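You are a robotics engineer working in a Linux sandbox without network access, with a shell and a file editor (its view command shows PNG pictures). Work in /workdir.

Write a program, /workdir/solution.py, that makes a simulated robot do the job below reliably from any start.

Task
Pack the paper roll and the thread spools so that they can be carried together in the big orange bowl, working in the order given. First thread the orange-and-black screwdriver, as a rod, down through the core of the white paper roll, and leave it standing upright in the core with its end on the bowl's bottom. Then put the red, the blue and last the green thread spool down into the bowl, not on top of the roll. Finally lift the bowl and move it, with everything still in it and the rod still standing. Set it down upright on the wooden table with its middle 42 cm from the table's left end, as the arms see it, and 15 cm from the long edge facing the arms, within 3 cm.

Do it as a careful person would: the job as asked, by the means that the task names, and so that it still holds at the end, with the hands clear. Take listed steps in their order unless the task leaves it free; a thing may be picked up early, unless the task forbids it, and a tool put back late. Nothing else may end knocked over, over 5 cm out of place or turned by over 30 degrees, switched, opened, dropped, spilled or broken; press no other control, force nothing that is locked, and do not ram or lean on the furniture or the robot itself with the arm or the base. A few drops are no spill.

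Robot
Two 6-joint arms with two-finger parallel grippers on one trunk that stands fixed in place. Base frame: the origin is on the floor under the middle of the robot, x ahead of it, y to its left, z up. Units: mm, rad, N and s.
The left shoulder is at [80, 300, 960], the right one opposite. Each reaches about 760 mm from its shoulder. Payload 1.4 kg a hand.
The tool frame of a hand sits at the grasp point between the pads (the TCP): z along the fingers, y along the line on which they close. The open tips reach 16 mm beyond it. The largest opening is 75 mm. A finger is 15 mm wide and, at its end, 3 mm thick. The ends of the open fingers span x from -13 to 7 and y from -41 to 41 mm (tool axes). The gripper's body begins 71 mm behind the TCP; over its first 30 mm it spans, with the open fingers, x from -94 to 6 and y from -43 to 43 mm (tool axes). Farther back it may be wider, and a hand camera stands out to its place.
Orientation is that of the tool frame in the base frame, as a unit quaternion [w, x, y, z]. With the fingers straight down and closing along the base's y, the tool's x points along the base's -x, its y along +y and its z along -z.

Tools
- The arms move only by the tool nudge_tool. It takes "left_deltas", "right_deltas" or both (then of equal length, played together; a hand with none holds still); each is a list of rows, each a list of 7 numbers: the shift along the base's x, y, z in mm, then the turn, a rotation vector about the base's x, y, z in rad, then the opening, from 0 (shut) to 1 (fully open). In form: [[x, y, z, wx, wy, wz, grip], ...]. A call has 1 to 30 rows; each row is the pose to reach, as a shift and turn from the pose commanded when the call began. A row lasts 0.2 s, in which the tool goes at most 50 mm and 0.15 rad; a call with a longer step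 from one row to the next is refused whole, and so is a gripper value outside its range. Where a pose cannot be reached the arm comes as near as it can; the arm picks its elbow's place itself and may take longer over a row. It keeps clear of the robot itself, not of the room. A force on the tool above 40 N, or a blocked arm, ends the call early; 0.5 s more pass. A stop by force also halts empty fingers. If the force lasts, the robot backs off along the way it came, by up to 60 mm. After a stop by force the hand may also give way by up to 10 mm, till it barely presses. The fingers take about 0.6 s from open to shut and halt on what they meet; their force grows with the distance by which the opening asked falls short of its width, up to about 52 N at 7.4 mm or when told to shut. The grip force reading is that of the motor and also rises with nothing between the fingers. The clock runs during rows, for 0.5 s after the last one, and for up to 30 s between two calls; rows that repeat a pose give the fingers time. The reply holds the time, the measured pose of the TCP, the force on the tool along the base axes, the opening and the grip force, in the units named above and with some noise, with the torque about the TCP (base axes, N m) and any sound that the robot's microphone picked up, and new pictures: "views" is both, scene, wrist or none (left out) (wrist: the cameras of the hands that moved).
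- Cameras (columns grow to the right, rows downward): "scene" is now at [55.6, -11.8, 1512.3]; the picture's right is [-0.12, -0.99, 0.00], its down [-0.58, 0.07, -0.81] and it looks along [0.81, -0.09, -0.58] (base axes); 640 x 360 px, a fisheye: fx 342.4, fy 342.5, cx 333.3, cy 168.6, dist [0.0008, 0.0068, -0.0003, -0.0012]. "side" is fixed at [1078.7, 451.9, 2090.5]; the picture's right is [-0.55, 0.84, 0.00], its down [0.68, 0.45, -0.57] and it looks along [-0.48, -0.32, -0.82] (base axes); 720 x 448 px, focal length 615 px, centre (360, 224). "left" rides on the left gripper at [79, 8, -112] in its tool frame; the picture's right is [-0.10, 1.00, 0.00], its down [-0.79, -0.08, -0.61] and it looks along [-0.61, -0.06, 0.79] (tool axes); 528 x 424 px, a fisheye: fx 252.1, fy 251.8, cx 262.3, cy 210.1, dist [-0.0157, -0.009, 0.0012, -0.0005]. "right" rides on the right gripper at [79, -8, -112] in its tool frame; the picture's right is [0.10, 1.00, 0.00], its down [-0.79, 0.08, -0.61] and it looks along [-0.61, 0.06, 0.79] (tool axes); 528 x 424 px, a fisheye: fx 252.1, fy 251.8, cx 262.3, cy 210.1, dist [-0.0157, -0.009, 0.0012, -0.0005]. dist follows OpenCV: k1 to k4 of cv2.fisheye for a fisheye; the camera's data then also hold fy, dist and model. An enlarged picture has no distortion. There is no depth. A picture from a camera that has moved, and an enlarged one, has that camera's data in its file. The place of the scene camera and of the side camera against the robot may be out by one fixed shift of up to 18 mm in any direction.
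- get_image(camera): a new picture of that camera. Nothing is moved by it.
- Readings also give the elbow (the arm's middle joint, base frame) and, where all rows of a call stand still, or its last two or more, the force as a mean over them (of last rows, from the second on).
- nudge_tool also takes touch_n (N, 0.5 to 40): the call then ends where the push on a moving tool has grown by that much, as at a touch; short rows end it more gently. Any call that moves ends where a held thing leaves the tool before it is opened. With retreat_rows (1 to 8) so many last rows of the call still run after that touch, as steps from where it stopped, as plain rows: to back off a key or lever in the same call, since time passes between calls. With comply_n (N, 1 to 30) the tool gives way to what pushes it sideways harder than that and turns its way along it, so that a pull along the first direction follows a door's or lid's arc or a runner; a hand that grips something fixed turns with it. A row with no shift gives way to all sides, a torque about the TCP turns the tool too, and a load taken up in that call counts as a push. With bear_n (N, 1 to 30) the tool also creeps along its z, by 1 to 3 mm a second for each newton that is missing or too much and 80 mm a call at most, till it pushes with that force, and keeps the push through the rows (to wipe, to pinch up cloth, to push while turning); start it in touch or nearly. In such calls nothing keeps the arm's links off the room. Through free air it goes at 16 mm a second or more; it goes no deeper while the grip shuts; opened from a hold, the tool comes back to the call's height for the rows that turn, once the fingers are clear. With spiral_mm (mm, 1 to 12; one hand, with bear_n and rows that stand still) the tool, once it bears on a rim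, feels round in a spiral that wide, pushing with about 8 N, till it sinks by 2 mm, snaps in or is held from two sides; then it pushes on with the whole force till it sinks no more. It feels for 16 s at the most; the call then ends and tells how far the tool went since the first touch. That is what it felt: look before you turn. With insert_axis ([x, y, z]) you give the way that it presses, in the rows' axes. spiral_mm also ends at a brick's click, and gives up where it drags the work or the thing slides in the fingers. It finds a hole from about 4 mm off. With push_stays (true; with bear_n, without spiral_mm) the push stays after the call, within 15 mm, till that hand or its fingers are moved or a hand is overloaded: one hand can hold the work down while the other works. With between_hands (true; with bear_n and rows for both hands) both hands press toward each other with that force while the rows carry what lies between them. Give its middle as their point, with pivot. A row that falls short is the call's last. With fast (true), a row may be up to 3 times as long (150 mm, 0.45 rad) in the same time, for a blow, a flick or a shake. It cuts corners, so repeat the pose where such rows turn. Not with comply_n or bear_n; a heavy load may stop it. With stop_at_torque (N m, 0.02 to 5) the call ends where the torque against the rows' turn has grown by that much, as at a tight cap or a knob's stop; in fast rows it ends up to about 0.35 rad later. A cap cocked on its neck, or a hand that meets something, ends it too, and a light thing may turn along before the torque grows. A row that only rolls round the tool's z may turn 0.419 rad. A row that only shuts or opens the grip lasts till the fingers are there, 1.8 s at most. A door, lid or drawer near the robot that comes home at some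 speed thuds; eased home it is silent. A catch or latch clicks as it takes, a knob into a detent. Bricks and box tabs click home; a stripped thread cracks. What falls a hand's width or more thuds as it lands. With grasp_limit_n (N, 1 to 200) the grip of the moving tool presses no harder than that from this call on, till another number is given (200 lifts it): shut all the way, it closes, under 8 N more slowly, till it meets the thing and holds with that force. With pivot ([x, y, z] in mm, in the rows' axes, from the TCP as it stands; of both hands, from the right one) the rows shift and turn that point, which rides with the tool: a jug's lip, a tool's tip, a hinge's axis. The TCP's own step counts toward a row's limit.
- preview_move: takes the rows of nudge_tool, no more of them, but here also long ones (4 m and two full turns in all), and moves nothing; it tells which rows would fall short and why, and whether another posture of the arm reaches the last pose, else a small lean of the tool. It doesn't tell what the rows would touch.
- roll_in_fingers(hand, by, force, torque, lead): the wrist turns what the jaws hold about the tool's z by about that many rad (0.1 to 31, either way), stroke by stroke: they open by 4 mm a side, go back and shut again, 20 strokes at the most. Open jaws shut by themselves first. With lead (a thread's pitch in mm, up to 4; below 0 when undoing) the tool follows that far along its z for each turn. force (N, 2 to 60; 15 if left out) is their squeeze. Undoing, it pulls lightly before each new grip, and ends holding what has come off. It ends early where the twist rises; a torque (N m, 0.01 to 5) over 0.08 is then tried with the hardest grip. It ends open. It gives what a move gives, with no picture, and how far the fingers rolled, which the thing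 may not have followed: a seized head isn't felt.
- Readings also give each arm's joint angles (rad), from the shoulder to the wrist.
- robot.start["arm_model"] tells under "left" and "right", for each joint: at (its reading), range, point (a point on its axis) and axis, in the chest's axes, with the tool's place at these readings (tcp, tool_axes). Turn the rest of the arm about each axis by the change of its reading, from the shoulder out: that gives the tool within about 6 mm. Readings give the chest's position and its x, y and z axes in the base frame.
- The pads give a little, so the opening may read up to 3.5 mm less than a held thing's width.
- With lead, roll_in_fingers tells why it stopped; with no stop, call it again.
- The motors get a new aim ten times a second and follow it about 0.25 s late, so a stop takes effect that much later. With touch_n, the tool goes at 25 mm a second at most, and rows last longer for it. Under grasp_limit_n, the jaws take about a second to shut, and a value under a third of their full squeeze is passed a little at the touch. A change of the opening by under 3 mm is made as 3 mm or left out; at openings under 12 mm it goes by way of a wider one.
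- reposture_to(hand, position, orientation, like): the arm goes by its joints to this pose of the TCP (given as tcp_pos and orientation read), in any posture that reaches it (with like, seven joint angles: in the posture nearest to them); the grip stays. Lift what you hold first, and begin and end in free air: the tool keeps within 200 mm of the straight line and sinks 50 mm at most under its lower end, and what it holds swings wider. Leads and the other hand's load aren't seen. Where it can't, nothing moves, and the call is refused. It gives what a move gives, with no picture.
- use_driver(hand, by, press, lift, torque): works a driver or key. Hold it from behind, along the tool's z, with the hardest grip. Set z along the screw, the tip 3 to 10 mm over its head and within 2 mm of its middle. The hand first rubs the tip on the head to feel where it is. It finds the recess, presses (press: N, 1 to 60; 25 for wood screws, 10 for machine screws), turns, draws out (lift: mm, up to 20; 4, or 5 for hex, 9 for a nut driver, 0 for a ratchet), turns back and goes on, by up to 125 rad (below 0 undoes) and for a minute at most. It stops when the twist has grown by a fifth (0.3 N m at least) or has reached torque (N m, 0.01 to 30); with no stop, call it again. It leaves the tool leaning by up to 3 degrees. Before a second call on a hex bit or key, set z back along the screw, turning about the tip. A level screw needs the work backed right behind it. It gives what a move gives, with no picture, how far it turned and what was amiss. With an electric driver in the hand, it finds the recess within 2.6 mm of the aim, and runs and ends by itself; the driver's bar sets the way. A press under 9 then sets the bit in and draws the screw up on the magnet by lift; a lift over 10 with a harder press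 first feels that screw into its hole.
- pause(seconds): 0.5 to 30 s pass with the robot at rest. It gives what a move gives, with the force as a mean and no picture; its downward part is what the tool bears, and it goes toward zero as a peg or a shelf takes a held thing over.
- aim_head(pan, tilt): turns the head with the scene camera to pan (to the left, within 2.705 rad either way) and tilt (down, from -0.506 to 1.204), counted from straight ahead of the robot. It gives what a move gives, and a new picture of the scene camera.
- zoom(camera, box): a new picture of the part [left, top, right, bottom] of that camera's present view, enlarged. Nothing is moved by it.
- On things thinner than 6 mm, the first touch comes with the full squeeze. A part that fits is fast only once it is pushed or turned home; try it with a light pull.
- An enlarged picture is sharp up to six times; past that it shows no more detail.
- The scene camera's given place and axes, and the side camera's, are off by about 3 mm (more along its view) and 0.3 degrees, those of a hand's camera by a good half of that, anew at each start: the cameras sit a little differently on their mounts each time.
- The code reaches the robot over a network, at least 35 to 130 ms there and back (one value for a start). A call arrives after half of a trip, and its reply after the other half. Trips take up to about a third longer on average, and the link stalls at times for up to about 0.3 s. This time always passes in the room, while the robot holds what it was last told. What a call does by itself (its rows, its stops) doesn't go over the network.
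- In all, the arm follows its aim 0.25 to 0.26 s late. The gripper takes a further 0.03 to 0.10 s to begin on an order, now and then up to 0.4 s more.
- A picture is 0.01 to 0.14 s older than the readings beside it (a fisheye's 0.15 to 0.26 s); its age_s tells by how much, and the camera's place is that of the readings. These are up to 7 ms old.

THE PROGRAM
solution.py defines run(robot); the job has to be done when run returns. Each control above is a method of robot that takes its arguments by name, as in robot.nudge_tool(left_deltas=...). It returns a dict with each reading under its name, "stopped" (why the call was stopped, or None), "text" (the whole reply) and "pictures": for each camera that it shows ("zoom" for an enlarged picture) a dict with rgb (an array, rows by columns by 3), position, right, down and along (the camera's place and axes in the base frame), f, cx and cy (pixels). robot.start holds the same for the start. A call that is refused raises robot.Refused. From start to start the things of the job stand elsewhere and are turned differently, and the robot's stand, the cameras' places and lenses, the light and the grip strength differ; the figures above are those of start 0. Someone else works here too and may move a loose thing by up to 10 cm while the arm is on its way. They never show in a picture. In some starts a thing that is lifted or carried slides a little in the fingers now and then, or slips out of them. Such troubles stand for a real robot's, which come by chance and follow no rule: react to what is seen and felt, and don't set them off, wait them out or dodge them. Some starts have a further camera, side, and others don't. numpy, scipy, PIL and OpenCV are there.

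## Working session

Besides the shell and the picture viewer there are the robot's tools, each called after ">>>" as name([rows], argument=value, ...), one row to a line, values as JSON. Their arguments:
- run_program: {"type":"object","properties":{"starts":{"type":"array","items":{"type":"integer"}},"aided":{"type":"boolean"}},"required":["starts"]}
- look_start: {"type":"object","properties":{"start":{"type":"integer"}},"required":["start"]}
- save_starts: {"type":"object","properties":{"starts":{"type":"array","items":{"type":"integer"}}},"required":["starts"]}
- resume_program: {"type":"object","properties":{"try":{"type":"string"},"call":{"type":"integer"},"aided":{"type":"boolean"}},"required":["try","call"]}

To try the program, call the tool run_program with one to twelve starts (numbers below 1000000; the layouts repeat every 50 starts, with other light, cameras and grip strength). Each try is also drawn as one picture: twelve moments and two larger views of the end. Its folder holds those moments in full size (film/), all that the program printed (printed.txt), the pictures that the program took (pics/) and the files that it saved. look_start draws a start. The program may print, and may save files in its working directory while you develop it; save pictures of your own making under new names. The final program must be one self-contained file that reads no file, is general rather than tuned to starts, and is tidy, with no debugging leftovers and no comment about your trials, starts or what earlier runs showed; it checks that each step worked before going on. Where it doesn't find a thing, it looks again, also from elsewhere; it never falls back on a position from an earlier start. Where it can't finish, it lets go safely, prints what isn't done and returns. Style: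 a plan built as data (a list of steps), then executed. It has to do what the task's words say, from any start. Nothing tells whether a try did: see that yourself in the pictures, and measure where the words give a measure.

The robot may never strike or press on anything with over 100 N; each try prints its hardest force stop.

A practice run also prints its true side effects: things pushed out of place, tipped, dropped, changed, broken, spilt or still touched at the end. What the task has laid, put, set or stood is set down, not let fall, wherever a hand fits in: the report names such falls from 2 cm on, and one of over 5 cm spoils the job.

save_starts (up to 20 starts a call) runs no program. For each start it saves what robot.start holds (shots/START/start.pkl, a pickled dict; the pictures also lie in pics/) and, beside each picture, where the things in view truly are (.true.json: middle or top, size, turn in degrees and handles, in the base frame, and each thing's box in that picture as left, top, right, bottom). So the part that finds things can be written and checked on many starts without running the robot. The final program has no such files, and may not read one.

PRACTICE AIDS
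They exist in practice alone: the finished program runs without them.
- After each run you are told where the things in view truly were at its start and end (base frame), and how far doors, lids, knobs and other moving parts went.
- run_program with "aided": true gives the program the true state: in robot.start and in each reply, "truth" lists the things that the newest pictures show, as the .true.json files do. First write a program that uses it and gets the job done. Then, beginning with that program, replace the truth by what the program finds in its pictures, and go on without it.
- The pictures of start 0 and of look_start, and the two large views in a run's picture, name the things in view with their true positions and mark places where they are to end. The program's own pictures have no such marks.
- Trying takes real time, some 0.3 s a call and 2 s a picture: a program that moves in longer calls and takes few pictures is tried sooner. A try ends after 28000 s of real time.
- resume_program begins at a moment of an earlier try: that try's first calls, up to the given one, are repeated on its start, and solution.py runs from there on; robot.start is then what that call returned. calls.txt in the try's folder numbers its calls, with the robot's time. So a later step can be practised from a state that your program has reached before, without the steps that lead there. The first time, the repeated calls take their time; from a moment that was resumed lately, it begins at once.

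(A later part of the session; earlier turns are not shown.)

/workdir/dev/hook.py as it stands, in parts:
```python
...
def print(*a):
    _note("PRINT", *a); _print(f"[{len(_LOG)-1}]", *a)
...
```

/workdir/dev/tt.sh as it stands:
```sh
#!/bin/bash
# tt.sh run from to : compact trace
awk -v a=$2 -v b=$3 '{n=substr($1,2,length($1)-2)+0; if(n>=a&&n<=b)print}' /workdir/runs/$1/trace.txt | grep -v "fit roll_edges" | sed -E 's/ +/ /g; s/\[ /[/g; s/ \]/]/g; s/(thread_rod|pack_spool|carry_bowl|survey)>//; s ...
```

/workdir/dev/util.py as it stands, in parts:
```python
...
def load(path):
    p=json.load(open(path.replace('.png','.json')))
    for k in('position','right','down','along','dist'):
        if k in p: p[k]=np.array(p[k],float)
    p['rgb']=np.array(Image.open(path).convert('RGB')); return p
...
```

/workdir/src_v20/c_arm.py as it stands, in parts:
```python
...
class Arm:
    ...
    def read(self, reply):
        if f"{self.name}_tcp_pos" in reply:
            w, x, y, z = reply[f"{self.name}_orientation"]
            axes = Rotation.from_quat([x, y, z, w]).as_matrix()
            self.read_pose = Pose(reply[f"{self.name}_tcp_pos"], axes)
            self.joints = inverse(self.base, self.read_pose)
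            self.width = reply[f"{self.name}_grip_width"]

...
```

>>> run_program(starts=[76,51,56,75,77,78,82,83,84,85,87,89])

```text
start 76: the program ran to its end; ended at 418 s after 215 calls; force stops 0; side effects: none; picture: runs/032_start76/film.png
truly, at the start (base frame, mm): cross screwdriver middle [476.0, -367.0, 915.0], turned 142.0 degrees; mixbowl top [550.0, -151.0, 907.0], turned 90.0 degrees; red thread spool middle [615.0, 63.0, 922.0], turned 94.0 degrees; plastic bowl middle [550.0, -151.0, 951.0], turned 90.0 degrees; blue thread spool middle [446.0, 78.0, 922.0], turned -77.0 degrees; green thread spool middle [471.0, 238.0, 922.0], turned -148.0 degrees; table edge top [535.0, -500.0, 900.0], turned 90.0 degrees; whole milk bottle middle [740.0, -581.0, 994.0], turned -90.0 degrees
truly, at the end (base frame, mm): cross screwdriver middle [565.0, 20.0, 1007.0], turned 144.0 degrees; mixbowl top [552.0, 29.0, 907.0], turned 92.0 degrees; red thread spool middle [500.0, 72.0, 953.0], turned 88.0 degrees; plastic bowl middle [552.0, 29.0, 951.0], turned 92.0 degrees; blue thread spool middle [489.0, 11.0, 951.0], turned -52.0 degrees; green thread spool middle [521.0, -30.0, 951.0], turned -138.0 degrees; table edge top [535.0, -500.0, 900.0], turned 90.0 degrees
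[121] put the blue spool into the bowl: it is no longer where it was
[215] Done.

start 51: the program ran to its end; ended at 400 s after 196 calls; force stops 0; side effects: none; picture: runs/032_start51/film.png
truly, at the start (base frame, mm): cross screwdriver middle [552.0, -313.0, 915.0], turned 170.0 degrees; mixbowl top [611.0, -100.0, 907.0], turned 90.0 degrees; red thread spool middle [661.0, 257.0, 922.0], turned -95.0 degrees; plastic bowl middle [611.0, -100.0, 951.0], turned 90.0 degrees; blue thread spool middle [504.0, 59.0, 922.0], turned -5.0 degrees; green thread spool middle [441.0, 236.0, 922.0], turned -124.0 degrees; table edge top [535.0, -500.0, 900.0], turned 90.0 degrees; toilet roll middle [611.0, -100.0, 956.0], turned 90.0 degrees
truly, at the end (base frame, mm): cross screwdriver middle [566.0, 19.0, 1007.0], turned 144.0 degrees; mixbowl top [554.0, 28.0, 907.0], turned 91.0 degrees; red thread spool middle [497.0, 66.0, 954.0], turned -89.0 degrees; plastic bowl middle [554.0, 28.0, 951.0], turned 91.0 degrees; blue thread spool middle [492.0, 4.0, 953.0], turned 5.0 degrees; green thread spool middle [526.0, -34.0, 952.0], turned -109.0 degrees; table edge top [535.0, -500.0, 900.0], turned 90.0 degrees
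truly, parts that move: frother button slides from 0 (shut) to 3 (open) mm: -0 at the start, -0 to -0 on the way, -0 at the end
[196] Done.

start 56: the program ran to its end; ended at 489 s after 238 calls; force stops 0; side effects: none; picture: runs/032_start56/film.png
truly, at the start (base frame, mm): cross screwdriver middle [488.0, -328.0, 915.0], turned 176.0 degrees; mixbowl top [550.0, -149.0, 907.0], turned 90.0 degrees; red thread spool middle [515.0, 227.0, 922.0], turned -91.0 degrees; plastic bowl middle [550.0, -149.0, 951.0], turned 90.0 degrees; blue thread spool middle [563.0, 167.0, 922.0], turned 99.0 degrees; green thread spool middle [509.0, 277.0, 922.0], turned 31.0 degrees; table edge top [535.0, -500.0, 900.0], turned 90.0 degrees; toilet roll middle [550.0, -149.0, 956.0], turned 90.0 degrees
truly, at the end (base frame, mm): cross screwdriver middle [562.0, 22.0, 1007.0], turned 146.0 degrees; mixbowl top [550.0, 26.0, 907.0], turned 90.0 degrees; red thread spool middle [506.0, 76.0, 953.0], turned 166.0 degrees; plastic bowl middle [550.0, 26.0, 951.0], turned 90.0 degrees; blue thread spool middle [486.0, 9.0, 952.0], turned 66.0 degrees; green thread spool middle [516.0, -32.0, 953.0], turned 136.0 degrees; table edge top [535.0, -500.0, 900.0], turned 90.0 degrees
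truly, parts that move: frother button slides from 0 (shut) to 3 (open) mm: -0 at the start, -0 to -0 on the way, -0 at the end
[37] stand the screwdriver in the roll's core: it is no longer where it was
[96] put the red spool into the bowl: it is no longer where it was
[238] Done.

start 75: the program ran to its end; ended at 497 s after 226 calls; force stops 0; side effects: none; picture: runs/032_start75/film.png
truly, at the start (base frame, mm): cross screwdriver middle [549.0, -216.0, 915.0], turned 157.0 degrees; red thread spool middle [549.0, 364.0, 922.0], turned 145.0 degrees; plastic bowl middle [524.0, 0.0, 951.0], turned 90.0 degrees; blue thread spool middle [543.0, 178.0, 922.0], turned -59.0 degrees; green thread spool middle [537.0, 293.0, 922.0], turned -158.0 degrees; table edge top [435.0, -400.0, 900.0], turned 90.0 degrees; toilet roll middle [524.0, 0.0, 956.0], turned 90.0 degrees; lettuce leaf middle [724.0, 240.0, 915.0], turned 94.0 degrees
truly, at the end (base frame, mm): cross screwdriver middle [459.0, 136.0, 1007.0], turned -154.0 degrees; mixbowl top [447.0, 129.0, 907.0], turned 91.0 degrees; red thread spool middle [391.0, 165.0, 953.0], turned 169.0 degrees; plastic bowl middle [447.0, 129.0, 951.0], turned 91.0 degrees; blue thread spool middle [426.0, 193.0, 955.0], turned -54.0 degrees; green thread spool middle [382.0, 112.0, 952.0], turned -77.0 degrees; table edge top [435.0, -400.0, 900.0], turned 90.0 degrees; toilet roll middle [448.0, 128.0, 956.0], turned 91.0 degrees
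truly, parts that move: frother button slides from 0 (shut) to 3 (open) mm: -0 at the start, -0 to -0 on the way, -0 at the end; spinner lid turns from 0 (shut) to 100 (open) degrees: -0 at the start, -0 to -0 on the way, -0 at the end; spinner basket turns from 0 (shut) to 360 (open) degrees: 0 at the start, 0 to 0 on the way, 0 at the end; spinner crank turns from 0 (shut) to 360 (open) degrees: -0 at the start, -0 to -0 on the way, -0 at the end
[56] stand the screwdriver in the roll's core: it is no longer where it was
[226] Done.

start 77: the program ran to its end; ended at 395 s after 200 calls; force stops 0; side effects: none; picture: runs/032_start77/film.png
truly, at the start (base frame, mm): cross screwdriver middle [474.0, -329.0, 915.0], turned -108.0 degrees; mixbowl top [566.0, -50.0, 907.0], turned 90.0 degrees; red thread spool middle [555.0, 194.0, 922.0], turned -23.0 degrees; plastic bowl middle [566.0, -50.0, 951.0], turned 90.0 degrees; blue thread spool middle [671.0, 179.0, 922.0], turned 0.0 degrees; green thread spool middle [434.0, 148.0, 922.0], turned -126.0 degrees; table edge top [485.0, -450.0, 900.0], turned 90.0 degrees; toilet roll middle [566.0, -50.0, 956.0], turned 90.0 degrees
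truly, at the end (base frame, mm): cross screwdriver middle [517.0, 79.0, 1008.0], turned 179.0 degrees; red thread spool middle [449.0, 113.0, 952.0], turned 19.0 degrees; plastic bowl middle [504.0, 76.0, 951.0], turned 92.0 degrees; blue thread spool middle [487.0, 140.0, 953.0], turned -62.0 degrees; green thread spool middle [437.0, 76.0, 954.0], turned -22.0 degrees; table edge top [485.0, -450.0, 900.0], turned 90.0 degrees
truly, parts that move: spinner lid turns from 0 (shut) to 100 (open) degrees: -0 at the start, -0 to -0 on the way, -0 at the end; spinner crank turns from 0 (shut) to 360 (open) degrees: -0 at the start, -0 to -0 on the way, -0 at the end; spinner basket turns from 0 (shut) to 360 (open) degrees: 0 at the start, 0 to 0 on the way, 0 at the end
[200] Done.

start 78: the program ran to its end; ended at 392 s after 197 calls; force stops 0; side effects: none; picture: runs/032_start78/film.png
truly, at the start (base frame, mm): cross screwdriver middle [542.0, -242.0, 915.0], turned -159.0 degrees; red thread spool middle [571.0, 349.0, 922.0], turned -44.0 degrees; plastic bowl middle [579.0, 0.0, 951.0], turned 90.0 degrees; blue thread spool middle [676.0, 192.0, 922.0], turned -59.0 degrees; green thread spool middle [497.0, 351.0, 922.0], turned 46.0 degrees; table edge top [535.0, -400.0, 900.0], turned 90.0 degrees; toilet roll middle [579.0, 0.0, 956.0], turned 90.0 degrees
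truly, at the end (base frame, mm): cross screwdriver middle [566.0, 143.0, 1007.0], turned -158.0 degrees; mixbowl top [555.0, 133.0, 907.0], turned 86.0 degrees; red thread spool middle [497.0, 167.0, 954.0], turned -11.0 degrees; plastic bowl middle [555.0, 133.0, 951.0], turned 86.0 degrees; blue thread spool middle [525.0, 193.0, 951.0], turned -106.0 degrees; green thread spool middle [489.0, 123.0, 951.0], turned 113.0 degrees; table edge top [535.0, -400.0, 900.0], turned 90.0 degrees
truly, parts that move: frother button slides from 0 (shut) to 3 (open) mm: -0 at the start, -0 to -0 on the way, -0 at the end; spinner lid turns from 0 (shut) to 100 (open) degrees: -0 at the start, -0 to -0 on the way, -0 at the end; spinner crank turns from 0 (shut) to 360 (open) degrees: -0 at the start, -0 to -0 on the way, -0 at the end; spinner basket turns from 0 (shut) to 360 (open) degrees: 0 at the start, 0 to 0 on the way, 0 at the end
[197] Done.

start 82: the program ran to its end; ended at 392 s after 196 calls; force stops 0; side effects: none; picture: runs/032_start82/film.png
truly, at the start (base frame, mm): cross screwdriver middle [587.0, -131.0, 915.0], turned 16.0 degrees; mixbowl top [550.0, 37.0, 907.0], turned 90.0 degrees; red thread spool middle [668.0, 427.0, 922.0], turned 135.0 degrees; plastic bowl middle [550.0, 37.0, 951.0], turned 90.0 degrees; blue thread spool middle [606.0, 267.0, 922.0], turned 131.0 degrees; green thread spool middle [505.0, 199.0, 922.0], turned -5.0 degrees; table edge top [535.0, -400.0, 900.0], turned 90.0 degrees; toilet roll middle [550.0, 37.0, 956.0], turned 90.0 degrees; lettuce leaf middle [750.0, 277.0, 915.0], turned 94.0 degrees
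truly, at the end (base frame, mm): cross screwdriver middle [561.0, 134.0, 1007.0], turned -161.0 degrees; mixbowl top [548.0, 128.0, 907.0], turned 89.0 degrees; red thread spool middle [489.0, 159.0, 953.0], turned 107.0 degrees; plastic bowl middle [548.0, 128.0, 951.0], turned 89.0 degrees; blue thread spool middle [521.0, 189.0, 951.0], turned 88.0 degrees; green thread spool middle [482.0, 115.0, 952.0], turned 79.0 degrees; table edge top [535.0, -400.0, 900.0], turned 90.0 degrees
[196] Done.

start 83: the program ran to its end; ended at 402 s after 211 calls; force stops 0; side effects: none; picture: runs/032_start83/film.png
truly, at the start (base frame, mm): cross screwdriver middle [494.0, -391.0, 915.0], turned -82.0 degrees; mixbowl top [500.0, -91.0, 907.0], turned 90.0 degrees; red thread spool middle [569.0, 287.0, 922.0], turned -54.0 degrees; plastic bowl middle [500.0, -91.0, 951.0], turned 90.0 degrees; blue thread spool middle [423.0, 160.0, 922.0], turned -147.0 degrees; green thread spool middle [418.0, 85.0, 922.0], turned 175.0 degrees; table edge top [485.0, -450.0, 900.0], turned 90.0 degrees; water jug middle [718.0, 320.0, 980.0], turned -95.0 degrees; lettuce leaf middle [700.0, 149.0, 915.0], turned 94.0 degrees; whole milk bottle middle [690.0, -521.0, 994.0], turned -90.0 degrees; toilet roll middle [500.0, -91.0, 956.0], turned 90.0 degrees
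truly, at the end (base frame, mm): cross screwdriver middle [506.0, 66.0, 1007.0], turned 133.0 degrees; mixbowl top [496.0, 77.0, 907.0], turned 91.0 degrees; red thread spool middle [446.0, 120.0, 951.0], turned -67.0 degrees; plastic bowl middle [496.0, 77.0, 951.0], turned 91.0 degrees; blue thread spool middle [479.0, 142.0, 954.0], turned -129.0 degrees; green thread spool middle [429.0, 76.0, 954.0], turned -84.0 degrees; table edge top [485.0, -450.0, 900.0], turned 90.0 degrees; lid middle [690.0, -521.0, 1083.0], turned -90.0 degrees
[38] stand the screwdriver in the roll's core: it is no longer where it was
[211] Done.

start 84: the program ran to its end; ended at 400 s after 206 calls; force stops 0; side effects: none; picture: runs/032_start84/film.png
truly, at the start (base frame, mm): cross screwdriver middle [559.0, -251.0, 915.0], turned -134.0 degrees; red thread spool middle [580.0, 390.0, 922.0], turned 28.0 degrees; plastic bowl middle [594.0, 0.0, 951.0], turned 90.0 degrees; blue thread spool middle [592.0, 141.0, 922.0], turned -18.0 degrees; green thread spool middle [554.0, 312.0, 922.0], turned -42.0 degrees; table edge top [535.0, -400.0, 900.0], turned 90.0 degrees; toilet roll middle [594.0, 0.0, 956.0], turned 90.0 degrees
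truly, at the end (base frame, mm): cross screwdriver middle [557.0, 133.0, 1007.0], turned -130.0 degrees; mixbowl top [544.0, 131.0, 907.0], turned 89.0 degrees; red thread spool middle [485.0, 162.0, 953.0], turned 46.0 degrees; plastic bowl middle [544.0, 131.0, 951.0], turned 89.0 degrees; blue thread spool middle [513.0, 188.0, 949.0], turned -12.0 degrees; green thread spool middle [478.0, 122.0, 953.0], turned 24.0 degrees; table edge top [535.0, -400.0, 900.0], turned 90.0 degrees
truly, parts that move: frother button slides from 0 (shut) to 3 (open) mm: -0 at the start, -0 to -0 on the way, -0 at the end
[206] Done.

start 85: the program ran to its end; ended at 822 s after 345 calls; force stops 0; side effects: screwdriver on the floor; picture: runs/032_start85/film.png
truly, at the start (base frame, mm): cross screwdriver middle [565.0, -337.0, 915.0], turned -135.0 degrees; mixbowl top [550.0, -77.0, 907.0], turned 90.0 degrees; red thread spool middle [632.0, 267.0, 922.0], turned -130.0 degrees; plastic bowl middle [550.0, -77.0, 951.0], turned 90.0 degrees; blue thread spool middle [580.0, 171.0, 922.0], turned -61.0 degrees; green thread spool middle [470.0, 196.0, 922.0], turned 154.0 degrees; table edge top [535.0, -500.0, 900.0], turned 90.0 degrees; toilet roll middle [550.0, -77.0, 956.0], turned 90.0 degrees
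truly, at the end (base frame, mm): cross screwdriver middle [-270.0, -712.0, 12.0], turned 117.0 degrees; red thread spool middle [632.0, 267.0, 922.0], turned -130.0 degrees; plastic bowl middle [550.0, -77.0, 951.0], turned 90.0 degrees; blue thread spool middle [580.0, 171.0, 922.0], turned -61.0 degrees; green thread spool middle [470.0, 196.0, 922.0], turned 154.0 degrees; table edge top [535.0, -500.0, 900.0], turned 90.0 degrees
[44] stand the screwdriver in the roll's core: stopped in row 12 (right hand): the held thing left the tool; the commanded pose is now the measured one
[81] stand the screwdriver in the roll's core: the screwdriver is not to be seen
[114] stand the screwdriver in the roll's core: the screwdriver is not to be seen
[147] stand the screwdriver in the roll's core: the screwdriver is not to be seen
[180] stand the screwdriver in the roll's core: the screwdriver is not to be seen
[213] stand the screwdriver in the roll's core: the screwdriver is not to be seen
[246] stand the screwdriver in the roll's core: the screwdriver is not to be seen
[279] stand the screwdriver in the roll's core: the screwdriver is not to be seen
[312] stand the screwdriver in the roll's core: the screwdriver is not to be seen
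[345] stand the screwdriver in the roll's core: the screwdriver is not to be seen
[345] Not done: stand the screwdriver in the roll's core; put the red spool into the bowl; put the blue spool into the bowl; put the green spool into the bowl; carry the bowl to its place

start 87: the program ran to its end; ended at 378 s after 196 calls; force stops 0; side effects: none; picture: runs/032_start87/film.png
truly, at the start (base frame, mm): cross screwdriver middle [541.0, -313.0, 915.0], turned -105.0 degrees; mixbowl top [550.0, -47.0, 907.0], turned 90.0 degrees; red thread spool middle [559.0, 271.0, 922.0], turned 150.0 degrees; plastic bowl middle [550.0, -47.0, 951.0], turned 90.0 degrees; blue thread spool middle [512.0, 99.0, 922.0], turned -70.0 degrees; green thread spool middle [488.0, 276.0, 922.0], turned -179.0 degrees; table edge top [535.0, -500.0, 900.0], turned 90.0 degrees; toilet roll middle [550.0, -47.0, 956.0], turned 90.0 degrees
truly, at the end (base frame, mm): cross screwdriver middle [561.0, 38.0, 1007.0], turned -138.0 degrees; mixbowl top [551.0, 31.0, 907.0], turned 90.0 degrees; red thread spool middle [499.0, 72.0, 950.0], turned 145.0 degrees; plastic bowl middle [551.0, 31.0, 951.0], turned 90.0 degrees; blue thread spool middle [484.0, 25.0, 954.0], turned 20.0 degrees; green thread spool middle [533.0, 95.0, 954.0], turned -174.0 degrees; table edge top [535.0, -500.0, 900.0], turned 90.0 degrees
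[196] Done.

start 89: the program ran to its end; ended at 413 s after 206 calls; force stops 0; side effects: none; picture: runs/032_start89/film.png
truly, at the start (base frame, mm): cross screwdriver middle [435.0, -237.0, 915.0], turned -174.0 degrees; red thread spool middle [514.0, 333.0, 922.0], turned -102.0 degrees; plastic bowl middle [500.0, 9.0, 951.0], turned 90.0 degrees; blue thread spool middle [513.0, 214.0, 922.0], turned 133.0 degrees; green thread spool middle [452.0, 174.0, 922.0], turned -61.0 degrees; table edge top [485.0, -450.0, 900.0], turned 90.0 degrees; toilet roll middle [500.0, 9.0, 956.0], turned 90.0 degrees; lettuce leaf middle [700.0, 249.0, 915.0], turned 94.0 degrees; green mug middle [704.0, -289.0, 945.0], turned -110.0 degrees; salad dish middle [700.0, 159.0, 912.0], turned 90.0 degrees; lettuce leaf middle [700.0, 159.0, 915.0], turned 90.0 degrees; whole milk bottle middle [690.0, -421.0, 994.0], turned -90.0 degrees; water jug middle [718.0, 420.0, 980.0], turned -95.0 degrees
truly, at the end (base frame, mm): cross screwdriver middle [511.0, 91.0, 1007.0], turned -154.0 degrees; mixbowl top [500.0, 83.0, 907.0], turned 94.0 degrees; red thread spool middle [442.0, 114.0, 952.0], turned -128.0 degrees; plastic bowl middle [500.0, 83.0, 951.0], turned 94.0 degrees; blue thread spool middle [471.0, 142.0, 953.0], turned 133.0 degrees; green thread spool middle [435.0, 68.0, 953.0], turned 26.0 degrees; table edge top [485.0, -450.0, 900.0], turned 90.0 degrees
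[89] put the red spool into the bowl: it is no longer where it was
[206] Done.
```

```bash
cd /workdir && dev/tt.sh 032_start85 33 50 230; cat runs/032_start85/calls.txt | sed -n 42,47p | cut -c1-400; python3 - <<'EOF'
import pickle,numpy as np
np.set_printoptions(precision=2,suppress=True,linewidth=200)
L=pickle.load(open('/workdir/runs/032_start85/log.pkl','rb'))
for n in (42,43,44,45):
    print(n,L[n][0]); 
    if 'right_deltas' in L[n][1]: print(np.array(L[n][1]['right_deltas']))
    print(L[n][2]['text'][:900])
EOF
```

```text
[33] find_rod>look_around>outlooks zoom scene 
[34] find_rod>look_around>outlooks zoom scene 
[34] fit rod_edges 0.42 moved [-12.2 0.9 -0.1] at [607.6 -301.1 920.2]
[35] take>travel r:22 p[585.9 -295.6 977.6] F[-1. -0.5 0.4] w55.9 
[36] take zoom right 
[36] fit rod_edges 0.48 moved [7.4 1.5 2.4] at [610.8 -300.7 920.3]
[37] take>descend r:7 p[596.8 -299.9 947.7] F[-1.2 0.7 0.6] w55.9 miss [1.4 0.3 2.8] 
[38] take zoom right 
[38] fit rod_edges 0.56 moved [4.7 -0.2 -1.5] at [613.9 -301. 920.1]
[39] take>descend r:4 p[599. -301.3 927.7] F[-1.4 -0.2 1.1] w55.9 miss [-1.5 0.1 -1.9] 
[40] take>descend r:3 p[601.1 -303.2 919.1] F[5.6 0. 3.1] w55.9 miss [0. -1.1 -1.] 
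[41] take>descend r:2 p[600.5 -301.9 915.2] F[-1.3 -0.5 0.3] w55.9 miss [-0.9 0.7 1.3] 
[42] take>fingers r:2 p[601. -302.2 916.3] F[1.6 0.5 0.8] w33.3 
[43] take r:6 p[601.1 -301.8 957.9] F[-5.5 0.2 -4.] w33.3 miss [-0.6 0.4 -17.] 
[44] lay_down>travel r:12 p[480.4 -338.9 986.9] F[1.9 -1.1 1.5] w0.0 stopped in row 12 (right hand): the held thing left the tool; the commanded pose is now the measured one ['heard: thud, thud']
[44] PRINT stand the screwdriver in the roll's core: stopped in row 12 (right hand): the held thing left the tool; the commanded pose is now the measured one
[45] recover>fingers r:2 p[480.5 -339.1 987.] F[-0.1 -1.1 -0.1] w35.9 ['heard: thud, thud']
[46] recover>travel r:30 p[250. -535.4 1058.9] F[2. -1.9 2.8] w35.9 
[47] recover>travel r:2 p[247.3 -536.5 1059.3] F[1.4 -0.7 1.1] w35.9 
[48] find_rod>look_around>find_bowl>bowl_near zoom scene 
[48] fit edges 0.69 moved [-0.3 -0.2 -0.] at [559.9 -76.7 904.8]
[48] fit edges 0.69 moved [0. -0. -0.] at [559.9 -76.7 904.8]
[49] find_rod>look_around>outlooks zoom scene 
[50] find_rod>look_around>outlooks zoom scene 
42 92.9 s nudge_tool
43 94.7 s nudge_tool
44 97.8 s nudge_tool
45 99.0 s nudge_tool
46 105.6 s nudge_tool
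47 106.5 s nudge_tool
42 nudge_tool
[[0. 0. 0. 0. 0. 0. 0.]
 [0. 0. 0. 0. 0. 0. 0.]]
t: 92.9
left_tcp_pos: [245.5, 531.1, 1060.0]
left_orientation: [0.162, -0.429, 0.886, 0.069]
left_wrist_force: [1.7, 1.2, 1.3]
left_mean force: [1.25, 1.06, 1.07]
left_wrist_torque: [0.04, 0.03, -0.02]
left_grip_width: 75.1
left_gripper_force: 0.0
left_joint angles: [-0.904, -0.023, 0.0, 1.524, 1.286, 1.553, 0.0]
left_elbow: [69.0, 311.0, 1224.0]
right_tcp_pos: [601.0, -302.2, 916.3]
right_orientation: [0.205, -0.321, 0.924, 0.027]
right_wrist_force: [1.6, 0.5, 0.8]
right_mean force: [-1.0, -0.07, 0.82]
right_wrist_torque: [-0.02, 0.02, 0.0]
right_grip_width: 33.3
right_gripper_force: 59.4
right_joint angles: [-0.012, 0.965, 0.0, 0.67, 1.133, 1.384, -0.646]
right_elbow: [297.0, -303.0, 1109.9]
right joints allow a turn about the tool's z of: [2.793, -1.396]
chest position: [-0.1, 0.1, 959.9]
chest axes: [[1.0, 0.0, 0.0], [0.0, 1.0, 0.0], [0.0, 0.0, 1.0]]
head pan, tilt: [0.002, 0.901]
43 nudge_tool
[[ 0.12 -0.    7.21  0.   -0.01  0.    0.  ]
 [ 0.35 -0.   20.49  0.   -0.04  0.    0.  ]
 [ 0.67 -0.01 37.52  0.   -0.08  0.    0.  ]
 [ 0.94 -0.01 50.8   0.   -0.11  0.    0.  ]
 [ 1.1  -0.01 58.02  0.   -0.12  0.    0.  ]
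 [ 1.1  -0.01 58.02  0.   -0.12  0.    0.  ]]
t: 94.7
left_tcp_pos: [245.5, 531.1, 1060.0]
left_orientation: [0.162, -0.429, 0.886, 0.069]
left_wrist_force: [0.7, 0.7, 1.0]
left_wrist_torque: [0.05, -0.02, -0.01]
left_grip_width: 75.1
left_gripper_force: 0.0
left_joint angles: [-0.904, -0.023, 0.0, 1.524, 1.286, 1.553, 0.0]
left_elbow: [69.0, 311.0, 1224.0]
right_tcp_pos: [601.1, -301.8, 957.9]
right_orientation: [0.244, -0.321, 0.915, 0.013]
right_wrist_force: [-5.5, 0.2, -4.0]
right_wrist_torque: [-0.01, -0.09, -0.03]
right_grip_width: 33.3
right_gripper_force: 59.1
right_joint angles: [-0.012, 0.86, 0.0, 0.717, 1.107, 1.384, -0.644]
right_elbow: [280.1, -302.9, 1132.0]
right joints allow a turn about the tool's z of: [2.793, -1.396]
chest position: [-0.1, 0.1, 959.9]
chest axes: [[1.0, 0.0, 0.0], [0.0, 1.0, 0.0], [0.0, 0.0, 1.0]]
head pan, tilt: [0.002, 0.901]
44 nudge_tool
[[  -7.47   -3.82   -0.19   -0.01    0.02    0.04    0.  ]
 [ -14.74   -7.64    0.43   -0.02    0.04    0.09    0.  ]
 [ -24.84  -12.58    1.44   -0.03    0.06    0.16    0.  ]
 [ -38.09  -18.38    2.99   -0.04    0.08    0.24    0.  ]
 [ -53.9   -24.3     5.17   -0.05    0.11    0.34    0.  ]
 [ -70.86  -29.38    7.88   -0.05    0.13    0.45    0.  ]
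 [ -87.15  -33.02   10.86   -0.04    0.14    0.55    0.  ]
 [-101.18  -35.17   13.73   -0.03    0.15    0.64    0.  ]
 [-112.09  -36.2    16.17   -0.02    0.15    0.71    0.  ]
 [-120.07  -36.6    18.08   -0.01    0.15    0.76    0.  ]
 [-126.3   -36.7    19.65    0.      0.14    0.8     0.  ]
 [-126.3   -36.7    19.65    0.      0.14    0.8     0.  ]]
t: 97.8
left_tcp_pos: [245.6, 531.0, 1059.9]
left_orientation: [0.162, -0.429, 0.886, 0.069]
left_wrist_force: [0.4, 0.2, -0.1]
left_wrist_torque: [-0.01, 0.01, 0.02]
left_grip_width: 75.1
left_gripper_force: 0.0
left_joint angles: [-0.904, -0.023, 0.0, 1.525, 1.286, 1.553, 0.0]
left_elbow: [69.0, 311.0, 1224.0]
right_tcp_pos: [480.4, -338.9, 986.9]
right_orientation: [0.171, -0.647, 0.732, 0.127]
right_wrist_force: [1.9, -1.1, 1.5]
right_wrist_torque: [-0.02, 0.01, 0.0]
right_grip_width: 0.0
right_gripper_force: 45.5
right_joint angles: [-0.161, 0.593, 0.0, 1.012, 1.515, 1.143, -1.604]
right_elbow: [224.9, -327.0, 1179.1]
right joints allow a turn about the tool's z of: [0.175, -0.349]
chest position: [-0.1, 0.1, 959.9]
chest axes: [[1.0, 0.0, 0.0], [0.0, 1.0, 0.0], [0.0, 0.0, 1.0]]
head pan, tilt: [0.002, 0.901]
heard: thud, thud
stopped in row 12 (right hand): the held thing left the 
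45 nudge_tool
[[0.   0.   0.   0.   0.   0.   0.48]
 [0.   0.   0.   0.   0.   0.   0.48]]
t: 99.0
left_tcp_pos: [245.6, 531.0, 1059.9]
left_orientation: [0.162, -0.429, 0.886, 0.069]
left_wrist_force: [-0.6, 0.3, 0.0]
left_mean force: [0.21, -0.15, 0.07]
left_wrist_torque: [-0.02, 0.0, 0.0]
left_grip_width: 75.1
left_gripper_force: 0.1
left_joint angles: [-0.904, -0.023, 0.0, 1.525, 1.286, 1.553, 0.0]
left_elbow: [69.0, 311.0, 1224.0]
right_tcp_pos: [480.5, -339.1, 987.0]
right_orientation: [0.171, -0.647, 0.732, 0.127]
right_wrist_force: [-0.1, -1.1, -0.1]
right_mean force: [-1.29, 0.71, -0.38]
right_wrist_torque: [-0.02, -0.01, -0.03]
right_grip_width: 35.9
right_gripper_force: 0.0
right_joint angles: [-0.162, 0.593, 0.0, 1.011, 1.515, 1.143, -1.604]
right_elbow: [224.9, -327.0, 1179.1]
right joints allow a turn about the tool's z of: [0.175, -0.349]
chest position: [-0.1, 0.1, 959.9]
chest axes: [[1.0, 0.0, 0.0], [0.0, 1.0, 0.0], [0.0, 0.0, 1.0]]
head pan, tilt: [0.002, 0.
```

View /workdir/runs/032_start85/film.png

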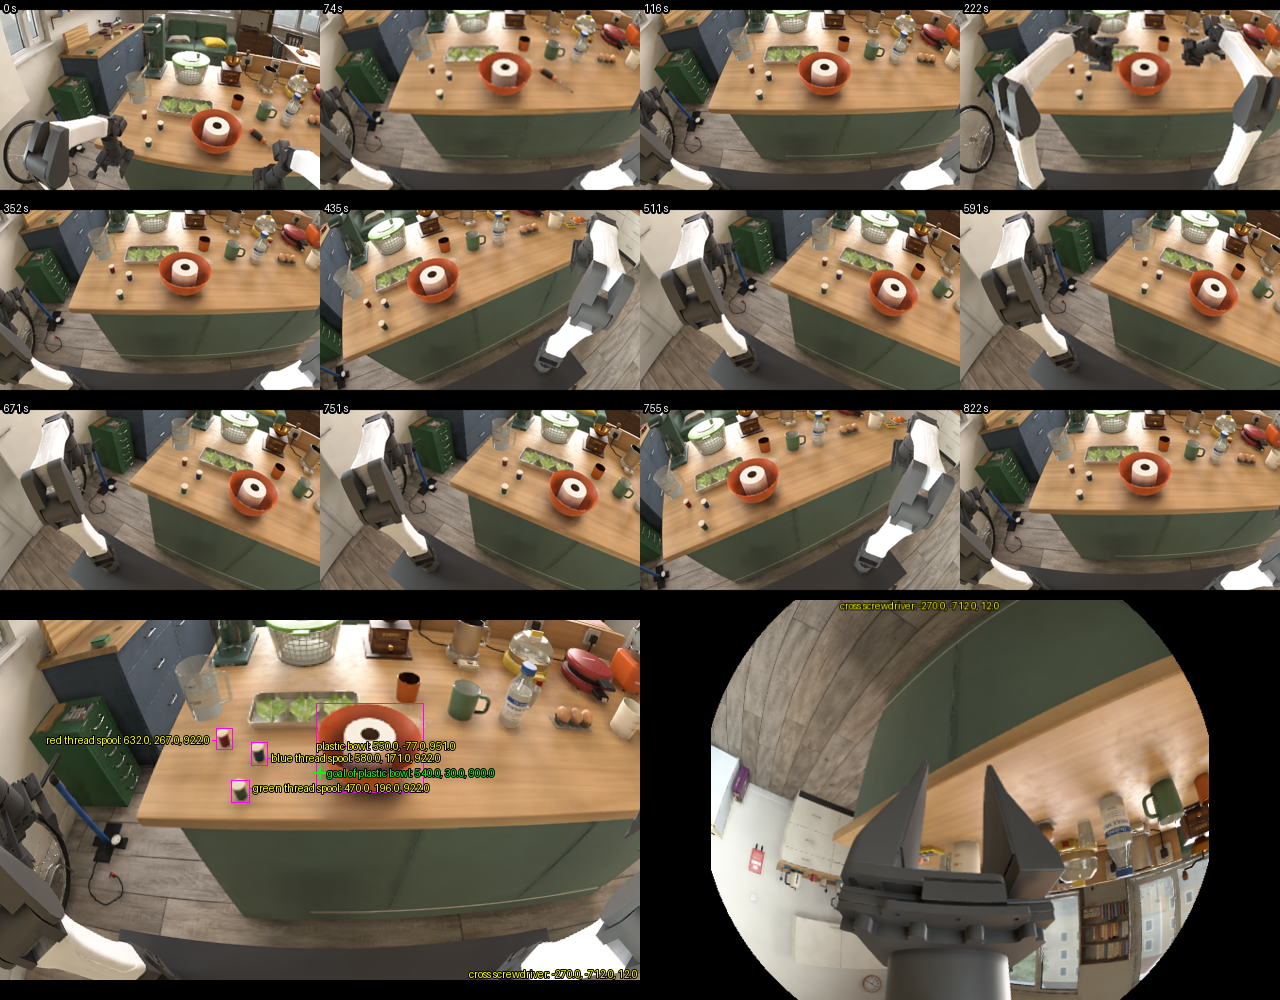

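```bash
cd /workdir && python3 - <<'EOF'
import glob,re
for f in sorted(glob.glob('runs/0*/trace.txt')):
    L=open(f).read().split('\n')
    for i,l in enumerate(L):
        if 'left the tool' in l and 'PRINT' not in l and 'bowl' not in l:
            prev=[x for x in L[:i] if re.search(r'fit (rod|spool)_edges',x)][-1:]
            pm=[x for x in L[:i] if ' p[' in x][-1]
            nxt=[x for x in L[i:] if re.search(r'fit (rod|spool)_edges',x)][:2]
            print(f[5:-10]); print('   ',prev[0][:100] if prev else ''); print('   ',pm[:100]); print('   ',l[:120], 'THUD' if 'thud' in l else ''); [print('   ',x[:100]) for x in nxt]
EOF
```

```text
017_start33
    [41]    fit rod_edges 0.73 moved [ 0.3 -1.5  0.2] at [ 482.  -339.1  919.1]
    [46] attempt>thread_rod>take_rod>take    r:6 p[ 483.9 -345.4  971. ] F[-0.7  0.4 -3.6] w32.7 miss [-
    [47] attempt>thread_rod>insert_rod>travel    r:30 p[ 521.4 -282.6 1084.5] F[ 0.3 -0.3  0.5] w0.0 stopped in row 15 (righ 
    [65]    fit rod_edges 0.63 moved [-6.9 -2.3  0.1] at [ 339.6 -292.3  919.2]
    [67]    fit rod_edges 0.60 moved [-7.6 -4.8  0.1] at [ 342.  -294.8  919.2]
017_start37
    [59]    fit rod_edges 0.71 moved [ 0.2  0.5 -0.1] at [ 492.2 -336.1  924.7]
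    [64] attempt>thread_rod>take_rod>take    r:6 p[ 497.6 -330.3  975.5] F[-6.2 -2.1 -3.3] w26.8 miss [-
    [65] attempt>thread_rod>insert_rod>travel    r:30 p[ 552.6  -72.6 1181.5] F[-0.6 -0.2 -0.3] w0.0 stopped in row 27 (righ 
    [69]    fit rod_edges 0.19 moved [-18.5  -2.9  -0.1] at [764.5 -19.9 924.7]
    [71]    fit rod_edges 0.19 moved [-20.2  -2.3  -0.1] at [765.7 -19.3 924.7]
018_start33
    [41]    fit rod_edges 0.73 moved [ 0.3 -1.8  0. ] at [ 482.1 -339.6  919.1]
    [45] thread_rod>take>fingers    r:2 p[ 484.5 -345.5  919.5] F[-5.  -1.6 -0.4] w33.3  
    [46] thread_rod>take    r:6 p[ 483.7 -344.3  977.7] F[ 0.4  0.5 -0.5] w0.0 miss [-0.8  1.2 -1.8] stopped in row 6 (right 
    [52]    fit rod_edges 0.56 moved [ 1.6  2.4 -0.1] at [ 478.1 -335.6  919. ]
    [55]    fit rod_edges 0.67 moved [ 2.8  1.9 -0.8] at [ 479.9 -334.4  918.9]
029_start55
    [40]    fit rod_edges 0.68 moved [-0.  -1.4 -0.5] at [ 434.8 -265.6  919.6]
    [44] thread_rod>take>fingers    r:2 p[ 428.4 -271.9  921.8] F[1.2 0.4 1.8] w33.0  
    [45] thread_rod>take    r:6 p[ 424.1 -271.5  976.8] F[0.1 0.  0.2] w0.0 miss [-4.1  0.5 -5. ] stopped in row 5 (right ha 
    [51]    fit rod_edges 0.73 moved [-0.6  7.7  0. ] at [ 412.9 -273.3  919.7]
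    [54]    fit rod_edges 0.75 moved [0.2 1.4 0.8] at [ 412.8 -272.3  919.9]
029_start58
    [91]    fit spool_edges 0.75 moved [-0.  -0.1  0.5] at [647.2 429.5 931.1]
    [95] pack_spool>take>fingers    l:2 p[648.3 422.2 930.4] F[3.2 1.6 1.4] w28.5  
    [96] pack_spool>take    l:6 p[649.6 422.4 982.9] F[-1.5 -0.7 -0.9] w0.0 miss [ 0.3 -0.1 -7. ] stopped in row 6 (left han 
    [103]    fit spool_edges 0.90 moved [-0.8 -1.5  0.2] at [648.1 428.5 931. ]
    [105]    fit spool_edges 0.77 moved [-0.3 -0.4 -0.2] at [648.  428.2 931. ]
030_start62
    [39]    fit rod_edges 0.74 moved [ 0.2  0.7 -0.3] at [ 503.6 -349.9  925.7]
    [43] thread_rod>take>fingers    r:2 p[ 511.8 -346.5  915. ] F[ 0.4 -0.7  0.6] w32.5  
    [44] thread_rod>take    r:6 p[ 509.8 -346.6  972.6] F[-3.4  1.1 -2.3] w0.0 miss [-3.2  0.2 -2.5] stopped in row 6 (right 
    [49]    fit rod_edges 0.64 moved [-0.5  1.4 -0. ] at [ 506.9 -351.6  925.8]
    [51]    fit rod_edges 0.69 moved [ 0.3  3.3 -0.4] at [ 507.1 -349.6  925.7]
030_start62
    [93]    fit rod_edges 0.70 moved [ 0.3 -0.2 -0.5] at [ 405.3 -530.4  925.5]
    [97] thread_rod>take>fingers    r:2 p[ 413.  -514.1  918.8] F[-1.4  0.5  1. ] w31.6  
    [98] thread_rod>take    r:6 p[ 415.  -514.5  975.8] F[ 1.6 -1.7  0.4] w0.0 miss [ 1.   0.7 -3. ] stopped in row 6 (right 
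    [103]    fit rod_edges 0.64 moved [3.7 1.1 0.1] at [ 412.  -537.9  925.9]
    [106]    fit rod_edges 0.61 moved [-3.3  2.7 -2.2] at [ 410.6 -536.5  925.7]
030_start62
    [108]    fit rod_edges 0.64 moved [-0.   0.5 -0.4] at [ 410.7 -536.1  925.6]
    [112] thread_rod>take>fingers    r:2 p[ 422.1 -530.5  919. ] F[-1.1  1.3  2.5] w32.5  
    [113] thread_rod>take    r:6 p[ 418.6 -529.6  967.9] F[0.3 0.1 0.2] w0.0 miss [ -4.6   1.3 -11.2] stopped in row 6 (righ 
    [118]    fit rod_edges 0.62 moved [2.9 5.5 0.1] at [ 408.3 -542.5  925.9]
    [120]    fit rod_edges 0.69 moved [-2.3  2.  -0.1] at [ 407.1 -541.4  925.9]
031_start101
    [38]    fit rod_edges 0.51 moved [-0.6 -2.  -0.3] at [ 603.1 -329.4  915.6]
    [41] thread_rod>take>fingers    r:2 p[ 607.2 -323.   928.8] F[ 7.9 -1.   1.4] w32.7  
    [42] thread_rod>take    r:6 p[ 607.8 -322.7  993. ] F[ 3.7 -0.8  1.6] w0.0 miss [1.4 0.2 3.2] stopped in row 6 (right ha 
    [47]    fit rod_edges 0.56 moved [-11.   -1.3  -0. ] at [ 604.5 -336.3  915.8]
    [49]    fit rod_edges 0.44 moved [ 1.1  0.9 -0.6] at [ 605.3 -335.7  915.6]
031_start101
    [51]    fit rod_edges 0.47 moved [-0.2 -3.   0.4] at [ 605.4 -337.9  915.7]
    [54] thread_rod>take>fingers    r:2 p[ 608.9 -332.1  929.4] F[5.  0.6 0.6] w32.7  
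    [55] thread_rod>take    r:6 p[ 610.2 -333.2  988.3] F[ 0.   0.6 -0.4] w0.0 miss [ 2.  -1.2 -2.1] stopped in row 5 (right 
    [60]    fit rod_edges 0.64 moved [-4.8 -6.5 -0. ] at [ 604.6 -341.5  915.7]
    [62]    fit rod_edges 0.49 moved [-0.8  0.1 -1.4] at [ 604.5 -341.4  915.6]
031_start101
    [64]    fit rod_edges 0.53 moved [ 2.9 -0.1 -0.8] at [ 606.6 -341.5  915.5]
    [68] thread_rod>take>fingers    r:2 p[ 609.4 -336.7  930.8] F[ 0.4 -0.4  2.6] w32.7  
    [69] thread_rod>take    r:6 p[ 606.6 -337.7  981.2] F[-0.3  0.2 -3.3] w0.0 miss [-2.6 -0.9 -9.5] stopped in row 6 (right 
    [74]    fit rod_edges 0.65 moved [-8.5 -3.3 -0. ] at [ 600.9 -344.3  915.8]
    [76]    fit rod_edges 0.54 moved [ 2.1 -1.3  0.3] at [ 602.2 -345.   915.8]
031_start112
    [39]    fit rod_edges 0.61 moved [ 0.2 -1.2 -2. ] at [ 508.1 -342.6  922.5]
    [43] thread_rod>take>fingers    r:2 p[ 510.3 -349.6  914.9] F[-0.9  0.1  0.5] w32.8  
    [44] thread_rod>take    r:6 p[ 508.7 -348.7  966. ] F[ 0.3 -1.3  0.3] w0.0 miss [-2.2  1.  -8.9] stopped in row 5 (right 
    [49]    fit rod_edges 0.62 moved [-2.   0.4  0. ] at [ 498.7 -337.6  923. ]
    [51]    fit rod_edges 0.48 moved [ 1.9  0.9 -0.5] at [ 499.9 -337.   922.9]
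031_start112
    [53]    fit rod_edges 0.62 moved [ 0.7 -0.6  0.1] at [ 500.3 -337.4  923. ]
    [57] thread_rod>take>fingers    r:2 p[ 503.2 -344.7  919.1] F[ 1.2 -0.2  0.2] w33.2  
    [58] thread_rod>take    r:6 p[ 503.5 -344.3  981. ] F[-4.3  0.9 -2.8] w0.0 miss [-0.3  0.5  1.9] stopped in row 6 (right 
    [63]    fit rod_edges 0.58 moved [-3.5  4.5 -0.1] at [ 506.2 -339.5  922.9]
    [65]    fit rod_edges 0.57 moved [ 3.2  1.3 -0.5] at [ 508.3 -338.7  922.8]
031_start81
    [38]    fit rod_edges 0.74 moved [ 1.2 -1.3 -0.6] at [ 651.2 -376.7  930.5]
    [43] thread_rod>take    r:6 p[ 636.5 -372.8  973.8] F[5.3 0.  0.6] w32.8 miss [-1.3  0.6 -2.1]  
    [44] thread_rod>lay_down>travel    r:22 p[ 565.6 -368.7  988.1] F[ 0.5 -0.4 -0.2] w0.0 stopped in row 10 (right hand): t 
    [49]    fit rod_edges 0.68 moved [-13.8  11.9   0. ] at [ 641.5 -332.1  930.9]
    [51]    fit rod_edges 0.63 moved [-2.4  1.7 -0.4] at [ 639.8 -331.1  930.9]
032_start85
    [38]    fit rod_edges 0.56 moved [ 4.7 -0.2 -1.5] at [ 613.9 -301.   920.1]
    [43] thread_rod>take    r:6 p[ 601.1 -301.8  957.9] F[-5.5  0.2 -4. ] w33.3 miss [ -0.6   0.4 -17. ]
    [44] thread_rod>lay_down>travel    r:12 p[ 480.4 -338.9  986.9] F[ 1.9 -1.1  1.5] w0.0 stopped in row 12 (right hand): t THUD
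    [62]    fit rod_edges 0.18 moved [ 7.  46.6 -0.4] at [ 371.8 -432.4  919.9]
    [81]    fit rod_edges 0.11 moved [-0.   7.7 -0.4] at [402.4 -90.9 930.7]
```

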